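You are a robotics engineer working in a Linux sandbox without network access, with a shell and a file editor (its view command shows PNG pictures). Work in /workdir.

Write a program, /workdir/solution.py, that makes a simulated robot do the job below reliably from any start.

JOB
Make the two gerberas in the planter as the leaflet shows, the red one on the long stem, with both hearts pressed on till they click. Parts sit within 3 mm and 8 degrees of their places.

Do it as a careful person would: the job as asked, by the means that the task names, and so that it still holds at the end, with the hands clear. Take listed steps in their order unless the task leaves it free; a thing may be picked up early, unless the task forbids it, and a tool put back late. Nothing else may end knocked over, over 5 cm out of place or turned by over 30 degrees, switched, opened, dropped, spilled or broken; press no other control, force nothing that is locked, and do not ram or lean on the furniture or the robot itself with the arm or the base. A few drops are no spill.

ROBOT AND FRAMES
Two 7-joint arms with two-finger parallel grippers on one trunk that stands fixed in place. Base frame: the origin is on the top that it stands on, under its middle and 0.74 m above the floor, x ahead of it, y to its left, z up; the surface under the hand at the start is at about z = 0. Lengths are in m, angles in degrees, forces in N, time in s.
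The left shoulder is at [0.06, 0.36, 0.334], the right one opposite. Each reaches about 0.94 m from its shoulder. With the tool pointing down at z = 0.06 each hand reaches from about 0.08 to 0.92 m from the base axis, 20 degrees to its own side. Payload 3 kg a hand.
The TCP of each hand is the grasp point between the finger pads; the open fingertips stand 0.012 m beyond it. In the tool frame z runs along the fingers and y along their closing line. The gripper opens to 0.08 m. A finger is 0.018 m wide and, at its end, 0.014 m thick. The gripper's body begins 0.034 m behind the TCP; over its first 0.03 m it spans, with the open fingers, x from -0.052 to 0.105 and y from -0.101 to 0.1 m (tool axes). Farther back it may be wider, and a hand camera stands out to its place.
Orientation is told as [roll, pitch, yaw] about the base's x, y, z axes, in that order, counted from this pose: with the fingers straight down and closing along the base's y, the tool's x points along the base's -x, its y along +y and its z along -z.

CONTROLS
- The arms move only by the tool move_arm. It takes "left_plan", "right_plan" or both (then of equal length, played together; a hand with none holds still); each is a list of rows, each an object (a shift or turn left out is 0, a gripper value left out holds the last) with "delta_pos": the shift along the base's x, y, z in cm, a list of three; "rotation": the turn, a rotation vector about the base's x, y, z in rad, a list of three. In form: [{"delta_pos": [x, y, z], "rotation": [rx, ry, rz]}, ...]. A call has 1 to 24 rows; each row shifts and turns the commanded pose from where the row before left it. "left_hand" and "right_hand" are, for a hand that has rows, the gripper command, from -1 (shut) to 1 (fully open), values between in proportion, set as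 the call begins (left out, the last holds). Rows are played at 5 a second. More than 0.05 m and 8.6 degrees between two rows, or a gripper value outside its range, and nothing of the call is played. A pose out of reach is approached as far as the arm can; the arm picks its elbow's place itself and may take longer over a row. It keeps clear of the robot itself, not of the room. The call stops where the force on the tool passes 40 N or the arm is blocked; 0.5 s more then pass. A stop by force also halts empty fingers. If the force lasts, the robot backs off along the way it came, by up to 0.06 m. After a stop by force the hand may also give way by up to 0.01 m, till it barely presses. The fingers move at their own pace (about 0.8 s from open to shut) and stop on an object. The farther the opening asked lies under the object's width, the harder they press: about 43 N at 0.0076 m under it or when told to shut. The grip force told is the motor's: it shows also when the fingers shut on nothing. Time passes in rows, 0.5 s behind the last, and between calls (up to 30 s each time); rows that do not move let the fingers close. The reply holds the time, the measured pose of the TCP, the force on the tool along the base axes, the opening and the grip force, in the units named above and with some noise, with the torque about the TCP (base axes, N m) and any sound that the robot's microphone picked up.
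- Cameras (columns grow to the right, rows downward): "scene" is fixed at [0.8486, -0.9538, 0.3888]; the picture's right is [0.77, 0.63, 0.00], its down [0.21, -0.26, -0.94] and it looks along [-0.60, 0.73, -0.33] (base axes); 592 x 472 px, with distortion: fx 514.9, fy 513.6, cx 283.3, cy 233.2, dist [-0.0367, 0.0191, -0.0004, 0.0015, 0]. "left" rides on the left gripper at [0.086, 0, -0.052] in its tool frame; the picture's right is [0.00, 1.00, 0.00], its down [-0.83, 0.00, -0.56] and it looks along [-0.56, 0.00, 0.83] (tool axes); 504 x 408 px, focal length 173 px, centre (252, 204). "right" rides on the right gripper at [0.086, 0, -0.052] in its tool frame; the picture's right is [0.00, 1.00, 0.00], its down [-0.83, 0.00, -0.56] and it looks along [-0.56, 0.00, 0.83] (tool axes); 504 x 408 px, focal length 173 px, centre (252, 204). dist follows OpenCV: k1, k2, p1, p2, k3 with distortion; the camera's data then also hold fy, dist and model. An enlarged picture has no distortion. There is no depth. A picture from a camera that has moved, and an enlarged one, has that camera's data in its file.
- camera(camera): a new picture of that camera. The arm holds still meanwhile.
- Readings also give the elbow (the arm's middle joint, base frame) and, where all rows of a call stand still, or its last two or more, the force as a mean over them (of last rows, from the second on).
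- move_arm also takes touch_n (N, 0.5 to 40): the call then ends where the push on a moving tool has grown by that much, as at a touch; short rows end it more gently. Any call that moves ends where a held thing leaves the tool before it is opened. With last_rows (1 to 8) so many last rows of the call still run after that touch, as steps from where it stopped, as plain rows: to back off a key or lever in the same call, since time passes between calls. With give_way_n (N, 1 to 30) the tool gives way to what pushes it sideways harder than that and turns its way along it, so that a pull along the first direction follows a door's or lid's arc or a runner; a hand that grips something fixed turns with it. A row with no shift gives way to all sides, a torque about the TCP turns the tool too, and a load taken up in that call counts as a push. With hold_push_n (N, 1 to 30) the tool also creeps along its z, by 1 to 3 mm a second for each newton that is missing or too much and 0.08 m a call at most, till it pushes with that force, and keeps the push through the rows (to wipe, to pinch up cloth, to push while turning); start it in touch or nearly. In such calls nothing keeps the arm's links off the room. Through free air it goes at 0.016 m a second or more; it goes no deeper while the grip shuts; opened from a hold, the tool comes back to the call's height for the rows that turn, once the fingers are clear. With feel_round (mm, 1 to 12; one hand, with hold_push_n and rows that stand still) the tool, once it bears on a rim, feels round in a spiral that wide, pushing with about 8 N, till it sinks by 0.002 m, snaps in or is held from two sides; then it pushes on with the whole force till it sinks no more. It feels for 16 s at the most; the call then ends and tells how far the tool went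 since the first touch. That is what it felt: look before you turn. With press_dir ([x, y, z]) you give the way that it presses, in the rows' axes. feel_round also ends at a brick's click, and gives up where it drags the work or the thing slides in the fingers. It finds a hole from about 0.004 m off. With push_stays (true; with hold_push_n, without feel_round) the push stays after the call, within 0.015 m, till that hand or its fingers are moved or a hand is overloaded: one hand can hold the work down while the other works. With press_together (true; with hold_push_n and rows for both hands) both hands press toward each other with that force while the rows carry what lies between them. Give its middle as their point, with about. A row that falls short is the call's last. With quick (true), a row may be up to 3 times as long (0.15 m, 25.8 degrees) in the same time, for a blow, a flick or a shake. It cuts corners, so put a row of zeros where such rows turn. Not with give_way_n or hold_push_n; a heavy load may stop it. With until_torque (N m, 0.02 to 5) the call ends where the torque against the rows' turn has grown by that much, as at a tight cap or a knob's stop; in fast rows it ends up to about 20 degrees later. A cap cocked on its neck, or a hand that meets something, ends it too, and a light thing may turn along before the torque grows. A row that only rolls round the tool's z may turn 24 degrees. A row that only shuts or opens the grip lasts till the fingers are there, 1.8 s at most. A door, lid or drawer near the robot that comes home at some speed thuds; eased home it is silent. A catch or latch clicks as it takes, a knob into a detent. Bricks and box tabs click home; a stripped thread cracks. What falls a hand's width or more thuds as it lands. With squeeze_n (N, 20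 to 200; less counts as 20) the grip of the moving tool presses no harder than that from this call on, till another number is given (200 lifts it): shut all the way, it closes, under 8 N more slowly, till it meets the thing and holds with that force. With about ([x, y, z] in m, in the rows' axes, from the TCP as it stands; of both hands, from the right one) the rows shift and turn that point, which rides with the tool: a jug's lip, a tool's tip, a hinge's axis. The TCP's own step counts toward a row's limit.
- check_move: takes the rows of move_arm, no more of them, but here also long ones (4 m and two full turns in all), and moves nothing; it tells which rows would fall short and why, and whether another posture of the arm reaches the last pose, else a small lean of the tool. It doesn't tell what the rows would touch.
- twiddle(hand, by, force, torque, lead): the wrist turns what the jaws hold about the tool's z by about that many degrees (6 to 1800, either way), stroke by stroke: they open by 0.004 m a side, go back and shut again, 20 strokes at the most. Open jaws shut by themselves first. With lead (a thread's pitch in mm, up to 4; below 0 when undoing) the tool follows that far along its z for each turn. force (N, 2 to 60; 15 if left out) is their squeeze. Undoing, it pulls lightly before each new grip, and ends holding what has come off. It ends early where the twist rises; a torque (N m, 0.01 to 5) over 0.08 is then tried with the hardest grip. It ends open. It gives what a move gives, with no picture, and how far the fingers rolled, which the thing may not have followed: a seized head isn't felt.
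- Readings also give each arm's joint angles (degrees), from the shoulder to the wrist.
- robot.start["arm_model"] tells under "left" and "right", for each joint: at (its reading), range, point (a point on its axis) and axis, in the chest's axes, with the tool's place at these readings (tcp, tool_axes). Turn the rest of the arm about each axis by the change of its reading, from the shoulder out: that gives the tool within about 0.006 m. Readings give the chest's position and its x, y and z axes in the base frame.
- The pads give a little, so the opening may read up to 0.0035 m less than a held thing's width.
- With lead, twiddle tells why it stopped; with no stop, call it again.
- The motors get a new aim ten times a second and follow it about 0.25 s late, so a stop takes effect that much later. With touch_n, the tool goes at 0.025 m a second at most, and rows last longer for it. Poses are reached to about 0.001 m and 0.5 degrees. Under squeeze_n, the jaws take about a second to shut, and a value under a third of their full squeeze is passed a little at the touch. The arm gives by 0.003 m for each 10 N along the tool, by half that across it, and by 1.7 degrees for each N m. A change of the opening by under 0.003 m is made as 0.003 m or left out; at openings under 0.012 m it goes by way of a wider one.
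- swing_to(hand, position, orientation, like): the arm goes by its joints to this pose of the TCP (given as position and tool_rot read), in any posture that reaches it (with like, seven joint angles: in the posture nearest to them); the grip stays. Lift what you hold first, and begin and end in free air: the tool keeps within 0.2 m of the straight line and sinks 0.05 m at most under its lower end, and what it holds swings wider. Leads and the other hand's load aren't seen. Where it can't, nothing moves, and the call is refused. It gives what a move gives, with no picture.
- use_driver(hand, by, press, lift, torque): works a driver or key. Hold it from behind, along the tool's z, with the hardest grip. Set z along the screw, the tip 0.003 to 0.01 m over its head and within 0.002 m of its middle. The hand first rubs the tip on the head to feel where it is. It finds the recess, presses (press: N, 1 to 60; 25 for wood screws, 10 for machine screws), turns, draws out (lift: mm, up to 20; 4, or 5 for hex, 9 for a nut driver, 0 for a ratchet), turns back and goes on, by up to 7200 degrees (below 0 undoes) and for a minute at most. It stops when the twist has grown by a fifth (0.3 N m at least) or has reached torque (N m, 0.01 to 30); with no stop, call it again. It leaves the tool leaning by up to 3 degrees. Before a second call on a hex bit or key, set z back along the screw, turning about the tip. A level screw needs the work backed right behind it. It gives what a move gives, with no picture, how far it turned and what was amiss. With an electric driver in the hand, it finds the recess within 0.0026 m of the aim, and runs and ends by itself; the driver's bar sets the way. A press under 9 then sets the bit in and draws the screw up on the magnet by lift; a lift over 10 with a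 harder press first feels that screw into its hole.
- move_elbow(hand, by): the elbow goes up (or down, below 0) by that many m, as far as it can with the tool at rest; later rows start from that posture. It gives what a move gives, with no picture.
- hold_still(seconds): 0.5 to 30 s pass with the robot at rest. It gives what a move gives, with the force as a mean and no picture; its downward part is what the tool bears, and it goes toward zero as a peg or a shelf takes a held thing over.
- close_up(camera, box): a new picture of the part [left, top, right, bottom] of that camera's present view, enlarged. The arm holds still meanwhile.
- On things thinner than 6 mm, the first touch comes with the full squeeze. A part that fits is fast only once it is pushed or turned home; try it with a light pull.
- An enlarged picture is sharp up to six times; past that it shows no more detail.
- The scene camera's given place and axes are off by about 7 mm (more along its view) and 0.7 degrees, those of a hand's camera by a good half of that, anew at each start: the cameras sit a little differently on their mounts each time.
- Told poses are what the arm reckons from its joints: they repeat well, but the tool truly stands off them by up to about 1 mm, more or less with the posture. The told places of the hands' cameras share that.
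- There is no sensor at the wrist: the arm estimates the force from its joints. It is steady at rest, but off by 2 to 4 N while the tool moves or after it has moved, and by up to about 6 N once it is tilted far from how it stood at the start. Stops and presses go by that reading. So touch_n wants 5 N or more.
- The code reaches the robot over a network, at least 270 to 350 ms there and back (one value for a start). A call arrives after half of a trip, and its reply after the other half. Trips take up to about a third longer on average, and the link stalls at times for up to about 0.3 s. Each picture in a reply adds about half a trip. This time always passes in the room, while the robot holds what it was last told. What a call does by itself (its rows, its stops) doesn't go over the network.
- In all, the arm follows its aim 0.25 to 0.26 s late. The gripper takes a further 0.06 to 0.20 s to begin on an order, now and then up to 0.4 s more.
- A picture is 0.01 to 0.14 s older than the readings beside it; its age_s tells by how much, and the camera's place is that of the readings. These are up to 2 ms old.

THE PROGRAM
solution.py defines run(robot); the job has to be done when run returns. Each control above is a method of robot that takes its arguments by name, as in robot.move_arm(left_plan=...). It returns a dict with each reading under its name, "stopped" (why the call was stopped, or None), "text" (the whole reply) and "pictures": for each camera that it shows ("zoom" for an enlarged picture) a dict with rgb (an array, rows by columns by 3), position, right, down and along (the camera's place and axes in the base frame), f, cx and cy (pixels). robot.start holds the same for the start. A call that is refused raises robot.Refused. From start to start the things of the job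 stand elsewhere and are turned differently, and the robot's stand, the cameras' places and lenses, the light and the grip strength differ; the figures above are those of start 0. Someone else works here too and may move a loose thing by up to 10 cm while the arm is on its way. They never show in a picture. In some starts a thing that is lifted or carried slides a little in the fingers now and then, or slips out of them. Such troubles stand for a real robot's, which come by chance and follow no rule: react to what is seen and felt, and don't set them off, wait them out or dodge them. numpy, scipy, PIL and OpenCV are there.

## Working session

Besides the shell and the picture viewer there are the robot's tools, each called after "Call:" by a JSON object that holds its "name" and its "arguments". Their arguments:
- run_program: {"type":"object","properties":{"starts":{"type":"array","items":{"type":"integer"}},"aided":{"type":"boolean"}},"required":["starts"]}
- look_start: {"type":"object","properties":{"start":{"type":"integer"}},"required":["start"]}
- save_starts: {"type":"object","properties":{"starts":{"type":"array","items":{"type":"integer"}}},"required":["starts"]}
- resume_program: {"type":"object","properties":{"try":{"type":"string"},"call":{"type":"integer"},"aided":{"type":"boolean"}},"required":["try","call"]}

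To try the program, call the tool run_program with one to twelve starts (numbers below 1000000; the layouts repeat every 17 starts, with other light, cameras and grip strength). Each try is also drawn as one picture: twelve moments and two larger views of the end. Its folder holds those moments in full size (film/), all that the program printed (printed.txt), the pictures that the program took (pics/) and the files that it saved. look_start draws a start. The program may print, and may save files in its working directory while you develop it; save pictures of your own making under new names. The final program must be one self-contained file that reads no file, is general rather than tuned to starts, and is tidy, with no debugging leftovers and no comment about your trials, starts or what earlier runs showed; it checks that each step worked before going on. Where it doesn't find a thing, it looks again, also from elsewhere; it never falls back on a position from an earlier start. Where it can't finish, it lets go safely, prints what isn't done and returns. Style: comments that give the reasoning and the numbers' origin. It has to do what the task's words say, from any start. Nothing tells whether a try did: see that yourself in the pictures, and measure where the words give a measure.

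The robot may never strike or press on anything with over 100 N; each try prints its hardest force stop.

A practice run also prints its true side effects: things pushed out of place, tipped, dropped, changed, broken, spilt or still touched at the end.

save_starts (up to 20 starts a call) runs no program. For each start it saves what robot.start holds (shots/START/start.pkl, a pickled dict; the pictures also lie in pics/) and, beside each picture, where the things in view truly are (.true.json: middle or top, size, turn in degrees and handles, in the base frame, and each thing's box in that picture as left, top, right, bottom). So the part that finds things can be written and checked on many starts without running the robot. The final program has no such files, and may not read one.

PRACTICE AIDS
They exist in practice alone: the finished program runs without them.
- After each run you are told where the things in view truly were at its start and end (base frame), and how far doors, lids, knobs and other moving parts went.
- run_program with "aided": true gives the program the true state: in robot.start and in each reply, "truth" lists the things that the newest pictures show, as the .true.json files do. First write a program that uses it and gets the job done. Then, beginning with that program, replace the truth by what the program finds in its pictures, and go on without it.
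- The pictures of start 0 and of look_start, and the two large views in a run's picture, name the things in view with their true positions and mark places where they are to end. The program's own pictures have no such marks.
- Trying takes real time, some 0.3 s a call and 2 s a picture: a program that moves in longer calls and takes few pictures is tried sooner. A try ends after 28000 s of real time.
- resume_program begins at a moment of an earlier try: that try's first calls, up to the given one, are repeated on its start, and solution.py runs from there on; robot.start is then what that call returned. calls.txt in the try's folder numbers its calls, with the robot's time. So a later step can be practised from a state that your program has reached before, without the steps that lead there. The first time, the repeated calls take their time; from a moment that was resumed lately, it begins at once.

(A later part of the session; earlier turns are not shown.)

View /workdir/m1.png

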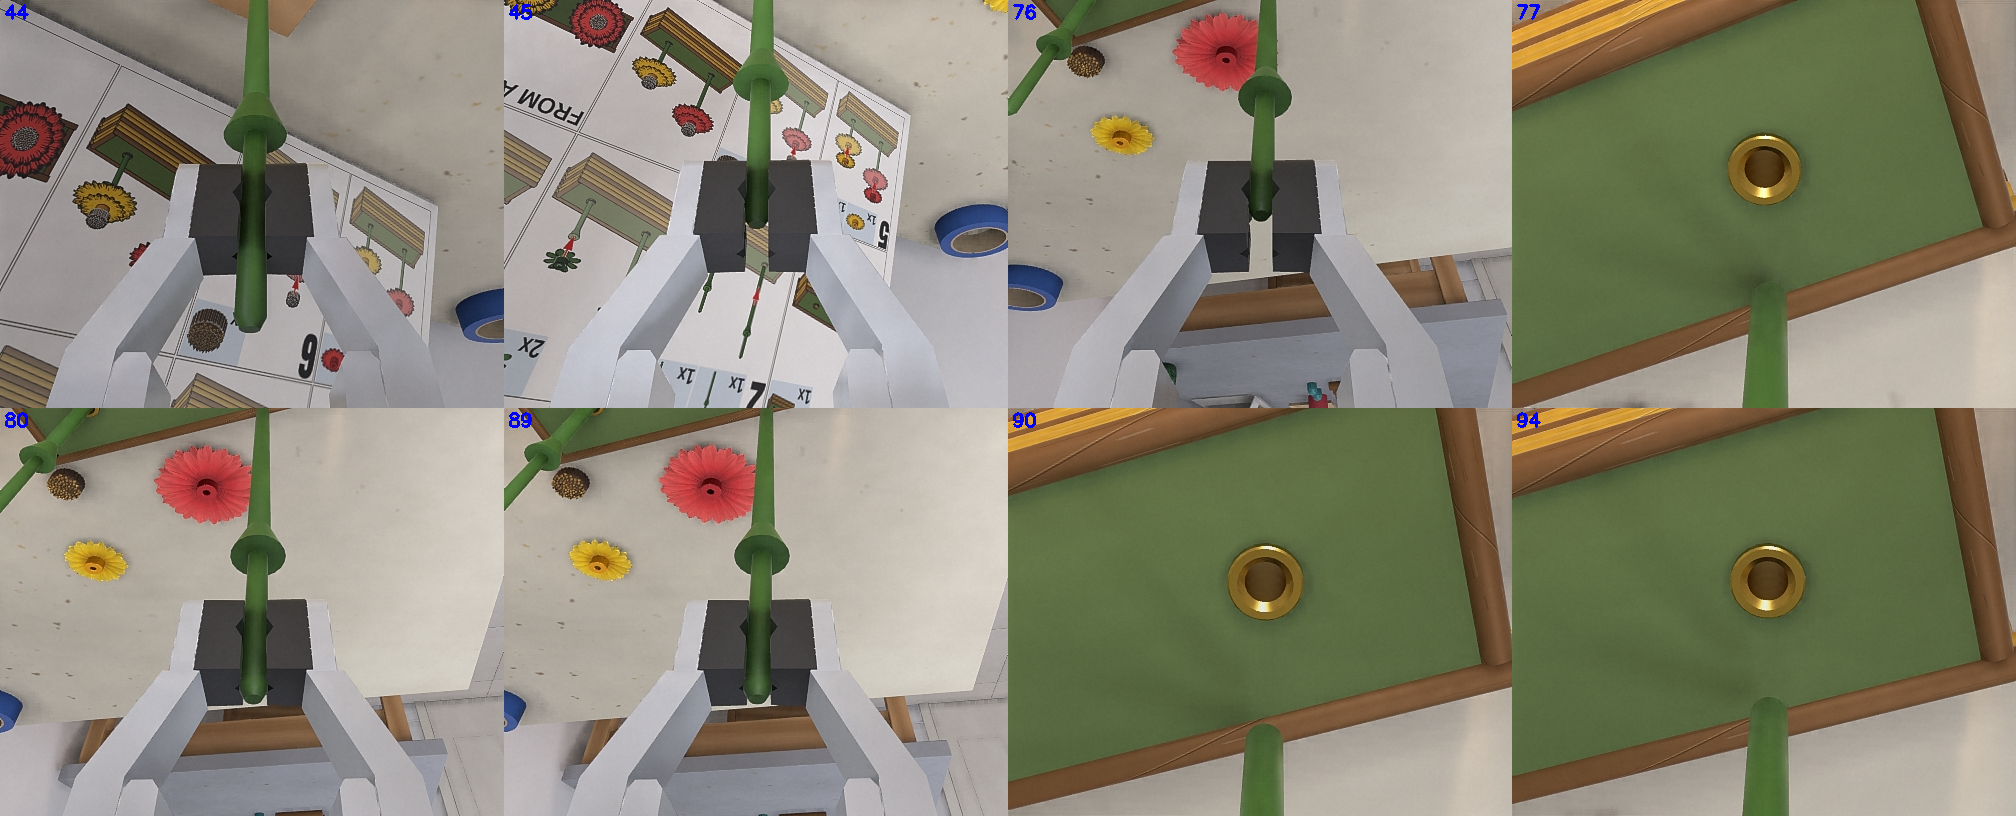

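```bash
cd /workdir; ls; wc -l src/*.py; cat build.py; cat src/a_kin.py
```

```text
build.py
data.py
dev_aided.py
dev_guard.py
dev_head.py
dev_log.py
dev_probe.py
dev_run.py
dev_slip.py
dev_t5.py
dev_truth.py
dump.py
f1.py
f2.py
f3.py
f4.py
g0.png
g1.png
g1.py
g2.png
g2.py
guardS.pkl
h1.py
lay.py
lg.py
lib.py
m1.png
m10.pkl
m2.png
mm.py
mock.py
mont.py
o1.txt
o2.txt
p1.py
p2.py
p3.py
p4.py
p5.py
p6.py
p7.py
pics
plot.py
pole.py
rect.py
runs
s1.py
s2.py
s3.py
s4.py
shots
solution.py
src
start0
sv.py
t1.py
t2.py
t3.py
t4.py
t5.py
top.py
truth.py
v1.py
  211 src/a_kin.py
  234 src/b_plan.py
  158 src/c_fit.py
  201 src/d_hand.py
  198 src/e_find.py
  553 src/f_job.py
 1555 total
import sys,glob
extra=sys.argv[1:]
src=''.join(open(f).read() for f in sorted(glob.glob('/workdir/src/*.py')))
open('/workdir/solution.py','w').write(src+''.join(open(f).read() for f in extra))
from collections import namedtuple

import cv2
import numpy as np
from scipy.ndimage import map_coordinates
from scipy.optimize import least_squares, minimize
from scipy.sparse.csgraph import dijkstra
from scipy.spatial.transform import Rotation

UP = np.array([0.0, 0.0, 1.0])
TOOL_DOWN = np.diag([-1.0, 1.0, -1.0])      # the tool's axes at roll = pitch = yaw = 0


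# ---------------------------------------------------------------- geometry

def unit(v):
    v = np.asarray(v, float)
    return v / np.maximum(np.linalg.norm(v, axis=-1, keepdims=True), 1e-12)


def dot(a, b):
    return np.sum(a * b, axis=-1)


def turn(axis, angle):
    """Rotation matrices about the coordinate axis 0, 1 or 2; the angle may be an array."""
    angle = np.asarray(angle, float)
    i, j = (axis + 1) % 3, (axis + 2) % 3
    m = np.zeros(angle.shape + (3, 3))
    m[..., axis, axis] = 1
    m[..., i, i] = m[..., j, j] = np.cos(angle)
    m[..., j, i] = np.sin(angle)
    m[..., i, j] = -np.sin(angle)
    return m


def tool_axes(yaw, pitch=0.0):
    """The tool turned by yaw and leaning about its closing line; a pitch above 0 lifts the camera."""
    return turn(2, yaw) @ turn(1, pitch) @ TOOL_DOWN


def heading(angle):
    return np.array([np.cos(angle), np.sin(angle), 0.0])


def level(v):
    return v * np.array([1.0, 1.0, 0.0])


def apart(a, b):
    """Distance along the table."""
    return np.linalg.norm(level(a - b), axis=-1)


def across(axis):
    """Two unit vectors square to an axis."""
    first = unit(np.cross(axis, np.eye(3)[np.argmin(abs(axis))]))
    return np.array([first, np.cross(axis, first)])


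# ---------------------------------------------------------------- the arms

class Arm:
    """Kinematics and outline of one arm. Joint angles are in radians and unmirrored."""

    def __init__(self, name, start):
        model = start["arm_model"][name]
        point, axis = np.array(model["point"]), np.array(model["axis"])
        self.name = name
        self.shoulder = np.array(start["chest position"]) + point[0]
        # One arm counts its roll joints the other way round.
        mirror = np.sign(axis[0][2])
        self.sign = np.array([mirror, 1, mirror, 1, mirror, 1, mirror])
        limits = np.radians(model["range"]) * self.sign[:, None]
        self.low, self.high = limits.min(1), limits.max(1)
        self.upper = np.linalg.norm(point[2] - point[1])
        self.crank = np.linalg.norm(point[3] - point[2])
        self.fore = abs((point[4] - point[3]) @ axis[4])
        self.length = abs((np.array(model["tcp"]) - point[5]) @ axis[6])
        self.offset = np.linalg.norm(np.cross(point[6] - point[5], axis[6]))

    def frames(self, q):
        """Origin and axes of the seven links; the last is the tool's, with the TCP as origin."""
        q = np.asarray(q, float)
        steps = [(0, 0, 0), (0, 0, 0), (0, 0, self.upper), (self.crank, 0, 0),
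                 (-self.crank, 0, self.fore), (0, 0, 0), (-self.offset, 0, self.length)]
        p, r, out = self.shoulder + np.zeros(q.shape[:-1] + (3,)), np.eye(3), []
        for k, step in enumerate(steps):
            p = p + r @ np.array(step, float)
            r = r @ turn(1 if k % 2 else 2, q[..., k])
            out.append((p, r))
        return out

    def facing(self, tcp, z):
        """The way square to the tool's z that, seen from above, leads to the shoulder."""
        back = level(self.shoulder - tcp)
        back = back - UP * (dot(back, z) / np.minimum(z[..., 2], -0.1))[..., None]
        return unit(back - z * dot(back, z)[..., None])

    def swivel(self, q):
        (_, wrist), (tcp, axes) = self.frames(q)[5:]
        back = self.facing(tcp, axes[:, 2])
        return np.arctan2(wrist[:, 0] @ np.cross(axes[:, 2], back), wrist[:, 0] @ back)

    def solve(self, tcp, axes, swivel):
        """Joints for tool poses (arrays broadcast), and their room to the nearest limit (below 0: none).

        The swivel turns the wrist about the tool's z, away from where it faces the shoulder;
        that fixes the arm's one spare freedom, and 0 is the elbow straight up."""
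        swivel = np.asarray(swivel, float)[..., None]
        x, z = axes[..., 0], axes[..., 2]
        back = self.facing(tcp, z)
        x6 = back * np.cos(swivel) + np.cross(z, back) * np.sin(swivel)
        y6 = np.cross(z, x6)
        z = z + 0 * x6
        reach = tcp - self.length * z + self.offset * x6 - self.shoulder
        d = np.linalg.norm(reach, axis=-1)
        a, b = np.hypot(self.upper, self.crank), np.hypot(self.fore, self.crank)
        bend_a, bend_b = np.arctan2(self.crank, self.upper), np.arctan2(self.crank, self.fore)
        cos_elbow = (d * d - a * a - b * b) / (2 * a * b)
        q4 = np.arccos(np.clip(cos_elbow, -1, 1)) + bend_a + bend_b
        # The forearm lies on a cone round the line from shoulder to wrist, square to the wrist's axis.
        cone = np.arccos(np.clip((d * d + b * b - a * a) / (2 * d * b), -1, 1)) + bend_b
        u = unit(reach)
        ux, uz = dot(u, x6), dot(u, z)
        cos_wrist = np.cos(cone) / np.hypot(ux, uz)
        q6 = np.arctan2(-ux, uz) - np.arccos(np.clip(cos_wrist, -1, 1))
        z5 = z * np.cos(q6)[..., None] - x6 * np.sin(q6)[..., None]
        y4 = unit(np.cross(u, z5))
        x4 = np.cross(y4, z5)
        q5 = np.arctan2(-dot(y6, x4), dot(y6, y4))
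        z3 = z5 * np.cos(q4)[..., None] - x4 * np.sin(q4)[..., None]
        q7 = np.arctan2(dot(x, y6), dot(x, x6))
        q7 = (q7 - self.low[6] + 0.2) % (2 * np.pi) + self.low[6] - 0.2
        # Of the two shoulder postures take the one that faces the wrist.
        side = np.where(dot(z3[..., :2], reach[..., :2]) < 0, -1.0, 1.0)
        q1 = np.arctan2(side * z3[..., 1], side * z3[..., 0])
        q2 = side * np.arccos(np.clip(z3[..., 2], -1, 1))
        y2 = np.stack([-np.sin(q1), np.cos(q1), 0 * q1], -1)
        q3 = np.arctan2(-dot(y4, np.cross(y2, z3)), dot(y4, y2))
        q = np.stack(np.broadcast_arrays(q1, q2, q3, q4, q5, q6, q7), -1)
        room = np.minimum(q - self.low, self.high - q).min(-1)
        return q, np.where((abs(cos_elbow) < 1) & (abs(cos_wrist) < 1), room, -1.0)

    def balls(self, q, opening=0.05, load=()):
        """Middles and radii of balls that cover the arm, and the link that each belongs to.
        The fingers and the load, given as (x, y, z, radius) in the tool's axes, count as link 7."""
        fingers = [(7, x, side * (opening / 2 + out), z, radius) for side in (-1, 1)
                   for x, out, z, radius in FINGER_BALLS]
        table = np.array(ARM_BALLS + fingers + [(7, *ball) for ball in load])
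        link = table[:, 0].astype(int)
        middles = [origin[..., None, :] + table[np.minimum(link, 6) == k, 1:4] @ np.swapaxes(axes, -1, -2)
                   for k, (origin, axes) in enumerate(self.frames(q))]
        return np.concatenate(middles, -2), table[:, 4], link


# (link, x, y, z, radius) in the links' axes, as the castings and the hand measure in the scene camera.
ARM_BALLS = (
    [(0, 0, y, z, 0.062) for y, z in ((0, -0.16), (-0.01, -0.1), (-0.04, -0.04), (-0.07, 0))]
    + [(1, 0, y, z, 0.06) for y, z in ((0.07, 0), (0.04, 0.05), (0, 0.11), (0, 0.17))]
    + [(2, x, y, z, 0.058) for x, y, z in ((0, 0, -0.09), (0.035, 0.03, -0.04), (0.082, 0.055, 0))]
    + [(3, x, y, z, 0.058) for x, y, z in ((0, -0.055, 0), (-0.04, -0.03, 0.04), (-0.082, 0, 0.09))]
    + [(4, 0, y, z, r) for y, z, r in ((0, -0.23, 0.058), (0.035, -0.18, 0.05), (0.065, -0.13, 0.04),
                                       (0.08, -0.07, 0.042), (0.08, 0, 0.05), (0.035, 0, 0.05))]
    + [(5, x, 0, z, r) for x, z, r in ((0, 0, 0.055), (-0.088, -0.03, 0.052), (-0.088, 0.02, 0.052),
                                       (-0.088, 0.07, 0.048))]
    + [(6, 0, y, -0.054, 0.022) for y in (-0.079, -0.053, -0.026, 0, 0.026, 0.053, 0.079)]
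    + [(6, 0, y, -0.08, 0.028) for y in (-0.073, -0.037, 0, 0.037, 0.073)]
    + [(6, x, y, -0.043, 0.01) for x in (-0.009, 0.009) for y in (-0.092, 0.092)]
    + [(6, -0.036, 0, -0.06, 0.021), (6, -0.036, 0, -0.076, 0.021), (6, 0.092, 0, -0.062, 0.023),
       (6, 0.065, 0, -0.095, 0.016), (6, 0, 0, -0.12, 0.046), (6, 0, -0.06, -0.122, 0.026),
       (6, 0, 0.06, -0.122, 0.026)])
# (x, distance outward from the pad, z, radius): a finger is 18 mm wide and thickens towards its root.
FINGER_BALLS = ((0, 0.007, 0.003, 0.01), (0, 0.009, -0.01, 0.012), (0, 0.014, -0.025, 0.015))


def to_box(points, middle, axes, half):
    """Distance from points to a box (below 0 inside)."""
    over = abs((points - middle) @ axes) - half
    return np.linalg.norm(np.maximum(over, 0), axis=-1) + np.minimum(over.max(-1), 0)


def to_rod(points, a, b, radius):
    """Distance from points to a rod with round ends."""
    a, b = np.asarray(a, float), np.asarray(b, float)
    t = np.clip((points - a) @ (b - a) / max((b - a) @ (b - a), 1e-12), 0, 1)
    return np.linalg.norm(points - a - t[..., None] * (b - a), axis=-1) - radius


def to_drum(points, foot, radius, height):
    """Distance from points to an upright cylinder."""
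    side = np.linalg.norm(points[..., :2] - foot[:2], axis=-1) - radius
    end = abs(points[..., 2] - foot[2] - height / 2) - height / 2
    return np.hypot(np.maximum(side, 0), np.maximum(end, 0)) + np.minimum(np.maximum(side, end), 0)


def to_mast(points):
    """Distance to the robot's camera mast on the base axis: foot, plate and leaning pole (measured in pictures)."""
    return np.minimum.reduce([
        to_drum(points, np.zeros(3), 0.05, 0.065), to_drum(points, np.zeros(3), 0.034, 0.09),
        to_box(points, np.array([-0.018, 0, 0.101]), np.eye(3), np.array([0.096, 0.025, 0.012])),
        to_rod(points, (0, 0, 0.11), (-0.19, 0, 0.95), 0.021)])


def to_plinth(points, shoulder):
    """Distance to the fixed casting under a shoulder, which reaches 0.155 m back."""
    foot = level(shoulder)
    return np.minimum.reduce([
        to_drum(points, foot, 0.062, 0.15), to_drum(points, foot, 0.078, 0.06),
        to_box(points, foot + [-0.085, 0, 0.045], np.eye(3), np.array([0.07, 0.075, 0.045])),
        to_box(points, foot + [-0.085, 0, 0.008], np.eye(3), np.array([0.07, 0.097, 0.008]))])
```

```bash
cd /workdir; cat src/b_plan.py src/c_fit.py
```

```text
# ---------------------------------------------------------------- the things

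# Sizes as the kit measures in enlarged pictures; width is what the fingers close on.
Kind = namedtuple("Kind", "name colour radius height width")
SHORT_STEM = Kind("short stem", "green", 0.0085, 0.131, 0.006)
LONG_STEM = Kind("long stem", "green", 0.0085, 0.166, 0.006)
SEPAL = Kind("sepal ring", "green", 0.0265, 0.011, 0.019)
LARGE_YELLOW = Kind("large yellow ring", "yellow", 0.0455, 0.011, 0.019)
LARGE_RED = Kind("large red ring", "red", 0.0455, 0.011, 0.019)
SMALL_YELLOW = Kind("small yellow ring", "yellow", 0.0325, 0.011, 0.019)
SMALL_RED = Kind("small red ring", "red", 0.0325, 0.011, 0.019)
HEART = Kind("heart", "brown", 0.0142, 0.014, 0.028)
STEMS = (SHORT_STEM, LONG_STEM)
# The leaflet's steps, each for the yellow and then the red flower: the hand then meets less in its way.
STEPS = (STEMS, (SEPAL, SEPAL), (LARGE_YELLOW, LARGE_RED), (SMALL_YELLOW, SMALL_RED), (HEART, HEART))

PLANTER = np.array([0.214, 0.074, 0.052])
BLOCK = np.array([0.17, 0.06, 0.03])
SOCKET_DEPTH = 0.032
PIN = 0.041             # a stem's thin end above its collar, which takes the rings and the heart
LEAFLET_WIDTH, LEAFLET_HEIGHT, LEAFLET_DEPTH = 0.42, 0.265, 0.19
LEAFLET_LEAN = np.radians(30)
STORE_FRONT, STORE_HEIGHT = 0.09, 0.11      # the strip along the wall, behind the leaflet's line, where tape and pens are kept


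class Part:
    """A part of the kit: the middle of its top, and the way that its top faces."""

    def __init__(self, kind, point, axis=UP):
        self.kind, self.point, self.axis = kind, np.array(point, float), np.array(axis, float)

    def foot(self):
        return self.point - self.axis * self.kind.height

    def distance(self, points):
        if self.kind in STEMS:
            return to_rod(points, self.foot(), self.point, 0.007)
        return to_drum(points, self.point - UP * self.kind.height, self.kind.radius, self.kind.height)

    def balls(self):
        if self.kind in STEMS:
            return [(*p, 0.009) for p in np.linspace(self.foot() + 0.008 * self.axis, self.point, 9)]
        rim = np.array([heading(a)[:2] for a in np.arange(10) * np.pi / 5]) @ across(self.axis)
        return [(*p, 0.009) for p in self.foot() + 0.005 * self.axis + rim * (self.kind.radius - 0.008)]


def as_gripped(kind, pitch):
    """Where a standing part is to lie in the tool's axes, for a tool at this pitch."""
    axis = np.array([np.sin(pitch), 0, -np.cos(pitch)])
    if kind in STEMS:
        return Part(kind, 0.018 * axis, axis)       # the pads then lie wholly on the pin
    # The fingers' lowest corner stays just over the table or the 4 mm of petals. A leaning finger
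    # is shifted, so that its 18 mm wide end crosses the part's axis nearer to that corner.
    lowest = 0.0025 if kind is HEART else 0.0048
    inset = 0.009 - 0.0045 * min(abs(pitch) / 0.45, 1)
    crossing = np.array([np.sign(pitch) * (inset - 0.009), 0, 0.012])
    return Part(kind, crossing + axis * (kind.height - lowest - inset * abs(np.sin(pitch))), axis)


class Room:
    """What stands on the table, as far as it is known."""

    def __init__(self):
        self.leaflet = None     # middle of its lower edge, the way to the wall, half its width
        self.planter = None     # middle of its top, yaw
        self.block = None
        self.parts = []
        self.floor = 0.0        # the height to keep above

    def to_leaflet(self, points):
        """Distance to the leaflet, its prop and the strip along the wall."""
        middle, back, half = self.leaflet
        p = points - middle
        face = p[..., 2] * np.sin(LEAFLET_LEAN) - p @ back * np.cos(LEAFLET_LEAN)
        sheet = np.maximum.reduce([face, p[..., 2] - LEAFLET_HEIGHT, abs(p @ np.cross(UP, back)) - half]) - 0.004
        return np.minimum(sheet, np.maximum(STORE_FRONT - p @ back, p[..., 2] - STORE_HEIGHT))

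    def to_wall(self, points):
        """Distance to the wall behind the leaflet, which may stand 7 degrees askew to it."""
        middle, back, _ = self.leaflet
        p = points - middle
        return LEAFLET_DEPTH - p @ back - 0.12 * abs(p @ np.cross(UP, back))

    def distance(self, points, skip=()):
        found = [to_mast(points), self.to_leaflet(points)]
        for box, size in ((self.planter, PLANTER), (self.block, BLOCK)):
            if box is not None and not any(box is other for other in skip):
                found.append(to_box(points, level(box[0]) + UP * size[2] / 2, turn(2, box[1]), size / 2))
        found += [part.distance(points) for part in self.parts if not any(part is other for other in skip)]
        return np.minimum.reduce(found)


# ---------------------------------------------------------------- planning

AMPLE = 0.03            # a gap that covers swing_to's landing up to 5 degrees off the posture asked
SCANT = 0.002           # the least gap at a place that has been measured from close by
Posture = namedtuple("Posture", "worth gap q axes")


def between_balls(points, radii, others, other_radii):
    """For each ball, the gap to the nearest of some other balls (leading dimensions broadcast)."""
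    square = dot(points, points)[..., None] + dot(others, others)[..., None, :]
    square = square - 2 * points @ np.swapaxes(others, -1, -2)
    return (np.sqrt(np.maximum(square, 0)) - other_radii).min(-1) - radii


def gaps(room, hand, q, load=(), skip=(), opening=None, other_q=None, low=False):
    """The least gap between an arm in postures q and everything else.

    Without other_q, only that of the other arm counts which can't be turned away.
    With low, the fingers and their load may come down to the table."""
    arm, other = hand.arm, hand.other.arm
    balls, radii, link = arm.balls(q, hand.opening if opening is None else opening, load)
    b, r, k = balls[..., link >= 2, :], radii[link >= 2], link[link >= 2]
    # The wall can't be nearer than the shoulders' own room for turning.
    slack = max(0.2 - min(room.to_wall(arm.shoulder), room.to_wall(other.shoulder)), 0)
    gap = np.minimum.reduce([
        room.distance(b, skip), room.to_wall(b) + slack, b[..., 2] - room.floor + low * (k == 7),
        to_plinth(b, arm.shoulder), to_plinth(b, other.shoulder)]) - r
    if other_q is None:
        gap = np.minimum(gap, to_rod(b, other.shoulder - 0.2 * UP, other.shoulder, 0.072) - r)
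    else:
        gap = np.minimum(gap, between_balls(b, r, *other.balls(other_q, 0.08)[:2]))
    own = between_balls(b[..., k >= 5, :], r[k >= 5], balls[..., link <= 1, :], radii[link <= 1])
    # In a row the arm picks its elbow's place itself, so the links round the elbow need 1 cm more.
    return np.minimum((gap - 0.01 * (k <= 3)).min(-1), own.min(-1))


def postures(room, hand, pitch, route, wish=None, **scene):
    """Postures for following a route at a pitch, the best first.

    route and wish give, for the tool's axes, TCP places that must be and that had better be clear."""
    yaw, swivel = (g.ravel() for g in np.meshgrid(np.radians(np.arange(0, 360, 5)),
                                                  np.radians([0, -15, 15, -30, 30, -50, 50])))
    axes = tool_axes(yaw, pitch)
    places = np.array(route(axes))
    q, free = hand.arm.solve(places, axes, swivel)
    # Joints are kept 3 degrees off their stops, and none may have to jump along the route.
    ok = (free.min(0) > 0.05) & (abs(q - q[0]).max((0, 2)) < 1.3)
    if not ok.any():
        return []
    q, axes, swivel, free = q[:, ok], axes[ok], swivel[ok], free[:, ok].min(0)
    gap = gaps(room, hand, q, low=True, **scene).min(0)
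    worth = (np.minimum(gap, AMPLE) + 0.1 * np.minimum(gap, 0.06) + 0.02 * np.minimum(free, 0.25)
             - 0.008 * abs(swivel) - 0.0005 * abs(q[0, :, 6] - hand.q[6]))
    if wish is not None:
        extra, free = hand.arm.solve(wish(axes), axes, swivel)
        worth += 0.4 * np.clip(gaps(room, hand, extra, low=True, **scene), 0, 0.02) * (free > 0.05)
    return [Posture(worth[i], gap[i], q[:, i], axes[i]) for i in np.argsort(-worth) if gap[i] > SCANT]


def high_stations(arm, rolls):
    """Postures with the tool pointing down from above the flowers, all round the shoulder."""
    stations = []
    for angle in np.radians(np.arange(-150, 151, 25)):
        ring = level(arm.shoulder) + np.array([r * heading(angle) + z * UP for r in (0.36, 0.52) for z in (0.3, 0.45)])
        solved, free = arm.solve(ring, tool_axes(angle), np.zeros(1))
        stations += [np.append(q[:6], q7) for q in solved[free > 0.05] for q7 in rolls]
    return np.array(stations)


def joint_path(room, hand, goal, **scene):
    """Postures that lead to the goal by straight moves of the joints, or None.

    The direct move is tried first; else the shortest way over stations high above the table,
    of which only the legs that the search asks for are checked."""
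    arm, start = hand.arm, hand.q
    scene = dict(scene, other_q=hand.other.q)
    stations = [start, goal]
    for q in (start, goal):
        tcp, axes = arm.frames(q)[6]
        ups = tcp + np.array([UP, -axes[:, 2]]) * np.array([0.06, 0.13, 0.24])[:, None, None]
        solved, free = arm.solve(ups.reshape(-1, 1, 3), axes, np.array([-0.5, 0, 0.5]))
        stations += list(solved[free > 0.05])
    stations = np.vstack([stations, high_stations(arm, (start[6], goal[6]))])
    own_gap = gaps(room, hand, stations, **scene)
    for margin in (AMPLE, 0.018, 0.008):
        keep = np.flatnonzero((own_gap > margin) | (np.arange(len(stations)) < 2))
        nodes, need = stations[keep], np.minimum(own_gap[keep] - 0.003, margin)
        cost = np.linalg.norm((nodes[:, None] - nodes) * [1, 1, 0.7, 0.7, 0.4, 0.4, 0.2], axis=-1) + 0.3
        checked = set()
        for _ in range(300):
            length, before = dijkstra(cost, indices=1, return_predecessors=True)
            if not np.isfinite(length[0]):
                break
            way = [0]
            while way[-1] != 1:
                way.append(before[way[-1]])
            for i, j in zip(way, way[1:]):
                if (i, j) not in checked:
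                    line = np.linspace(nodes[i], nodes[j], int(abs(nodes[i] - nodes[j]).max() / 0.04) + 2)
                    # A tight end excuses a tight gap only near itself.
                    travel = np.linspace(0, cost[i, j] - 0.3, len(line))
                    least = np.minimum(np.minimum(need[i] + 0.04 * travel, need[j] + 0.04 * travel[::-1]), margin)
                    if (gaps(room, hand, line, **scene) < least).any():
                        cost[i, j] = cost[j, i] = 0         # 0 means no leg
                        break
                    checked.add((i, j))
            else:
                return nodes[way[1:]]
    return None


def arms_apart(hand, q, theirs):
    """For each ball of an arm in postures q, its gap to the other arm in any of its postures."""
    others, other_radii, link = hand.other.arm.balls(theirs)
    others, other_radii = others[:, link >= 2].reshape(-1, 3), np.tile(other_radii[link >= 2], len(theirs))
    return between_balls(*hand.arm.balls(q, 0.08)[:2], others, other_radii)


def in_its_sweep(hand, q):
    """Whether an arm in postures q is within 4 cm of where the other shoulder (0.13 m wide of its axis) turns."""
    balls, radii, _ = hand.arm.balls(q, 0.08)
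    shoulder = hand.other.arm.shoulder
    return (to_rod(balls, shoulder - 0.05 * UP, shoulder + 0.1 * UP, 0.13) - radii).min(-1) < 0.04


def held_high(q1, q7=0.0):
    """The arm raised over its shoulder, with the tool pointing down from 0.76 m: above all the work."""
    return np.array([q1, -0.15, 0, 1.0, 0, np.pi - 0.85, q7])


def rest_postures(room, hand, keep_clear):
    """Postures in which an idle arm waits, best first, with their gaps to the other arm's postures.
    What matters most is that the wide shoulder turns its narrow side to the work."""
    q = np.array([held_high(q1) for q1 in np.radians(np.arange(-130, 131, 10))])
    free = gaps(room, hand, q, other_q=hand.other.q, opening=0.08)
    each = arms_apart(hand, q, keep_clear)
    # The shoulder (the first 8 balls) can't get far away; the rest of the arm should.
    worth = (np.minimum(each.min(1), 0.05) + 0.2 * np.minimum(each[:, 8:].min(1), 0.15) + 0.3 * np.minimum(free, 0.05)
             - 0.004 * abs(q[:, 0] - hand.q[0]))
    return [(q[i], each[i].min()) for i in np.argsort(-worth) if free[i] > 0.01]


# ---------------------------------------------------------------- measuring by outlines

class View:
    """A picture with its camera: the eye's place, and right, down and along as columns."""

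    def __init__(self, picture, eye, axes):
        self.rgb = np.asarray(picture["rgb"])
        self.eye, self.axes = eye, axes
        # The camera's data count from the picture's corner; here a pixel's middle is a whole number.
        self.f, self.middle = picture["f"], np.array([picture["cx"], picture["cy"]], float) - 0.5
        self.size = np.array(self.rgb.shape[1::-1])
        self.edge_maps = {}

    def pixels(self, points):
        local = (points - self.eye) @ self.axes
        return local[..., :2] / np.maximum(local[..., 2:], 1e-3) * self.f + self.middle

    def rays(self, pixels):
        flat = (np.asarray(pixels, float) - self.middle) / self.f
        return unit(np.concatenate([flat, np.ones_like(flat[..., :1])], -1) @ self.axes.T)

    def at_height(self, pixels, z):
        rays = self.rays(pixels)
        return self.eye + rays * ((z - self.eye[2]) / np.minimum(rays[..., 2:], -1e-3))

    def scale(self, point):
        """Pixels to the metre at a point."""
        return self.f / max((point - self.eye) @ self.axes[:, 2], 0.02)

    def edges(self, blur):
        """Edge direction as cosine and sine of twice its angle, weighted by how the edge stands out
        from its surroundings. Light, shade and which side is the brighter then don't matter."""
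        blur = round(max(blur, 1.0) * 2) / 2
        if blur not in self.edge_maps:
            image = cv2.GaussianBlur(np.log(self.rgb.astype(np.float32) + 20), (0, 0), blur)
            dx, dy = (cv2.Sobel(image, cv2.CV_32F, i, 1 - i) * (blur / 8) for i in (1, 0))
            xx, yy, xy = (dx * dx).sum(2), (dy * dy).sum(2), (dx * dy).sum(2)
            # Steps of under about 3 % are grain.
            usual = 0.5 * (xx + yy) + cv2.GaussianBlur(xx + yy, (0, 0), 2.5 * blur) + 0.012 ** 2
            self.edge_maps[blur] = np.dstack([xx - yy, 2 * xy]) / usual[..., None]
        return self.edge_maps[blur]


class Outline:
    """Edges of a round thing, with heights counted from a point on its axis.

    arcs: (radius, height, from, to, weight), in degrees from the side that faces the camera;
    sides: (radius, height, radius, height, weight), the two flanks between two circles;
    rough: how far the true edges stray from these; leaning: whether the thing may stand askew."""

    def __init__(self, arcs, sides=(), rough=0.00015, leaning=False):
        self.arcs, self.sides, self.rough, self.leaning = list(arcs), list(sides), rough, leaning

    def drawn(self, view, point, axis):
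        """Pixels along the edges, and their weighted normals in the form that View.edges has."""
        toward = view.eye - point
        toward = toward - axis * (toward @ axis)
        frame = np.array([unit(toward), np.cross(axis, unit(toward)), axis])
        points, tangents, weights = [], [], []
        for radius, height, first, last, weight in self.arcs:
            a = np.radians(np.arange(first + 5, last, 10))
            points.append(np.c_[radius * np.cos(a), radius * np.sin(a), height + 0 * a])
            tangents.append(np.c_[-np.sin(a), np.cos(a), 0 * a])
            weights.append(np.full(len(a), weight / len(a)))
        for r0, h0, r1, h1, weight in self.sides:
            # Flanks show only where the camera stands to the side of the thing.
            cos = min(max(r0, r1) / max(np.linalg.norm(toward), 1e-6), 1.0)
            for sin in (-np.sqrt(1 - cos * cos), np.sqrt(1 - cos * cos)):
                a, b = np.array([r0 * cos, r0 * sin, h0]), np.array([r1 * cos, r1 * sin, h1])
                points.append(np.linspace(a, b, 10))
                tangents.append(np.tile(unit(b - a), (10, 1)))
                weights.append(np.full(10, weight / 20 * (cos < 0.7)))
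        points, weights = point + np.concatenate(points) @ frame, np.concatenate(weights)
        pixels = view.pixels(points)
        tx, ty = unit(view.pixels(points + 1e-4 * np.concatenate(tangents) @ frame) - pixels).T
        return pixels, np.c_[ty * ty - tx * tx, -2 * tx * ty] * (weights / weights.sum())[:, None]

    def match(self, view, point, axis):
        """How well the picture bears the outline out there: about 0 for not at all, 1 for wholly."""
        pixels, normals = self.drawn(view, point, axis)
        edges = view.edges(self.rough * view.scale(point))
        return sum(map_coordinates(edges[..., k], pixels.T[::-1], order=1) @ normals[:, k] for k in (0, 1))

    def search(self, view, point, axis, reach):
        """The best match within reach across the line of sight: the ray to it, and how good it is."""
        pixels, normals = self.drawn(view, point, axis)
        scale = view.scale(point)
        n = int(min(reach * scale, 200)) + 2
        edges = np.pad(view.edges(max(self.rough, 0.0003) * scale), ((n, n), (n, n), (0, 0)))
        score = np.zeros((2 * n + 1, 2 * n + 1), np.float32)
        for (u, v), normal in zip(np.round(pixels).astype(int), normals.astype(np.float32)):
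            if 0 <= u < view.size[0] and 0 <= v < view.size[1]:
                score += edges[v:v + 2 * n + 1, u:u + 2 * n + 1] @ normal
        v, u = np.unravel_index(np.argmax(score), score.shape)
        return view.rays(view.pixels(point) + [u - n, v - n]), float(score[v, u])

    def polish(self, views, point, axis, shifts, leans=()):
        """The best match in all views near a pose, free along the given shifts and about the given
        axes of lean. Their lengths are the first steps, in m and rad."""
        shifts, leans = np.reshape(shifts, (-1, 3)), np.reshape(leans, (-1, 3))

        def pose(x):
            return point + x[:len(shifts)] @ shifts, unit(axis + np.cross(x[len(shifts):] @ leans, axis))

        def misfit(x):
            lean = x[len(shifts):]
            return 0.001 * lean @ lean - np.mean([self.match(view, *pose(x)) for view in views])

        n = len(shifts) + len(leans)
        best = minimize(misfit, np.zeros(n), method="Nelder-Mead",
                        options=dict(initial_simplex=np.vstack([np.zeros(n), np.eye(n)]), xatol=0.03, fatol=1e-3))
        return (*pose(best.x), -best.fun)

    def sight(self, view, point, axis, reach):
        """The ray to the thing's reference point, to a fraction of a pixel, and the match."""
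        ray, _ = self.search(view, point, axis, reach)
        point = view.eye + ray * ((point - view.eye) @ axis / (ray @ axis))
        point, _, match = self.polish([view], point, axis, 0.0002 * across(axis), 0.005 * across(axis) if self.leaning else ())
        return unit(point - view.eye), match


def meeting_point(eyes, rays, height, doubt):
    """The point nearest to some rays (each good to 0.2 mm), at a height known within the doubt."""
    rows = [np.eye(3) - np.outer(ray, ray) for ray in rays]
    a = np.vstack(rows + [UP * 0.0002 / doubt])
    b = np.concatenate([row @ eye for row, eye in zip(rows, eyes)] + [[height * 0.0002 / doubt]])
    point = np.linalg.lstsq(a, b, rcond=None)[0]
    return point, max(np.linalg.norm(row @ (point - eye)) for row, eye in zip(rows, eyes))


# Outlines, with radii and heights as fitted to enlarged pictures. Hub: 19 mm wide, a 6.4 mm hole and
# 0.5 mm chamfers. Heart: a fluted drum under a prickly dome. Socket: a brass funnel.
HUB_OUTLINE = Outline([(0.0095, -0.0005, -110, 110, 0.7), (0.009, 0, 0, 360, 0.7), (0.0032, -0.0005, 0, 360, 1),
                       (0.0037, 0, 110, 250, 0.2), (0.0095, -0.009, -70, 70, 0.2)])
HEART_OUTLINE = Outline([(0.014, -0.014, -90, 90, 1), (0.0133, -0.003, 100, 260, 0.6)],
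                        [(0.014, -0.013, 0.014, -0.007, 0.3)], rough=0.0007)
SOCKET_OUTLINE = Outline([(0.0079, -0.0003, 0, 360, 1), (0.0058, 0, 0, 360, 0.5), (0.0043, -0.0018, 0, 360, 1)])


def pin_outline(rings=0):
    """A stem's tip and pin, with its collar or the topmost of so many rings."""
    bare = PIN - rings * SEPAL.height
    below = (0.009 if rings else 0.0085, -bare, -140, 140, 1)
    return Outline([(0.0018, 0, 0, 360, 0.6), (0.003, -0.0018, 110, 250, 0.4), below],
                   [(0.003, 0.001 - bare, 0.003, -0.0018, 0.4 + 15 * bare)], leaning=True)


def stem_outline(kind):
    """A whole stem from its tip, with the shaft and the chamfered foot."""
    pin, foot = pin_outline(), -kind.height
    return Outline(pin.arcs + [(0.004, foot + 0.0017, -90, 90, 0.7), (0.0032, foot, -60, 60, 0.3)],
                   pin.sides + [(0.004, foot + 0.002, 0.004, foot + 0.03, 1), (0.004, foot + 0.03, 0.004, -0.06, 0.7)])


def outline_of(kind):
    return pin_outline() if kind in STEMS else HEART_OUTLINE if kind is HEART else HUB_OUTLINE
```

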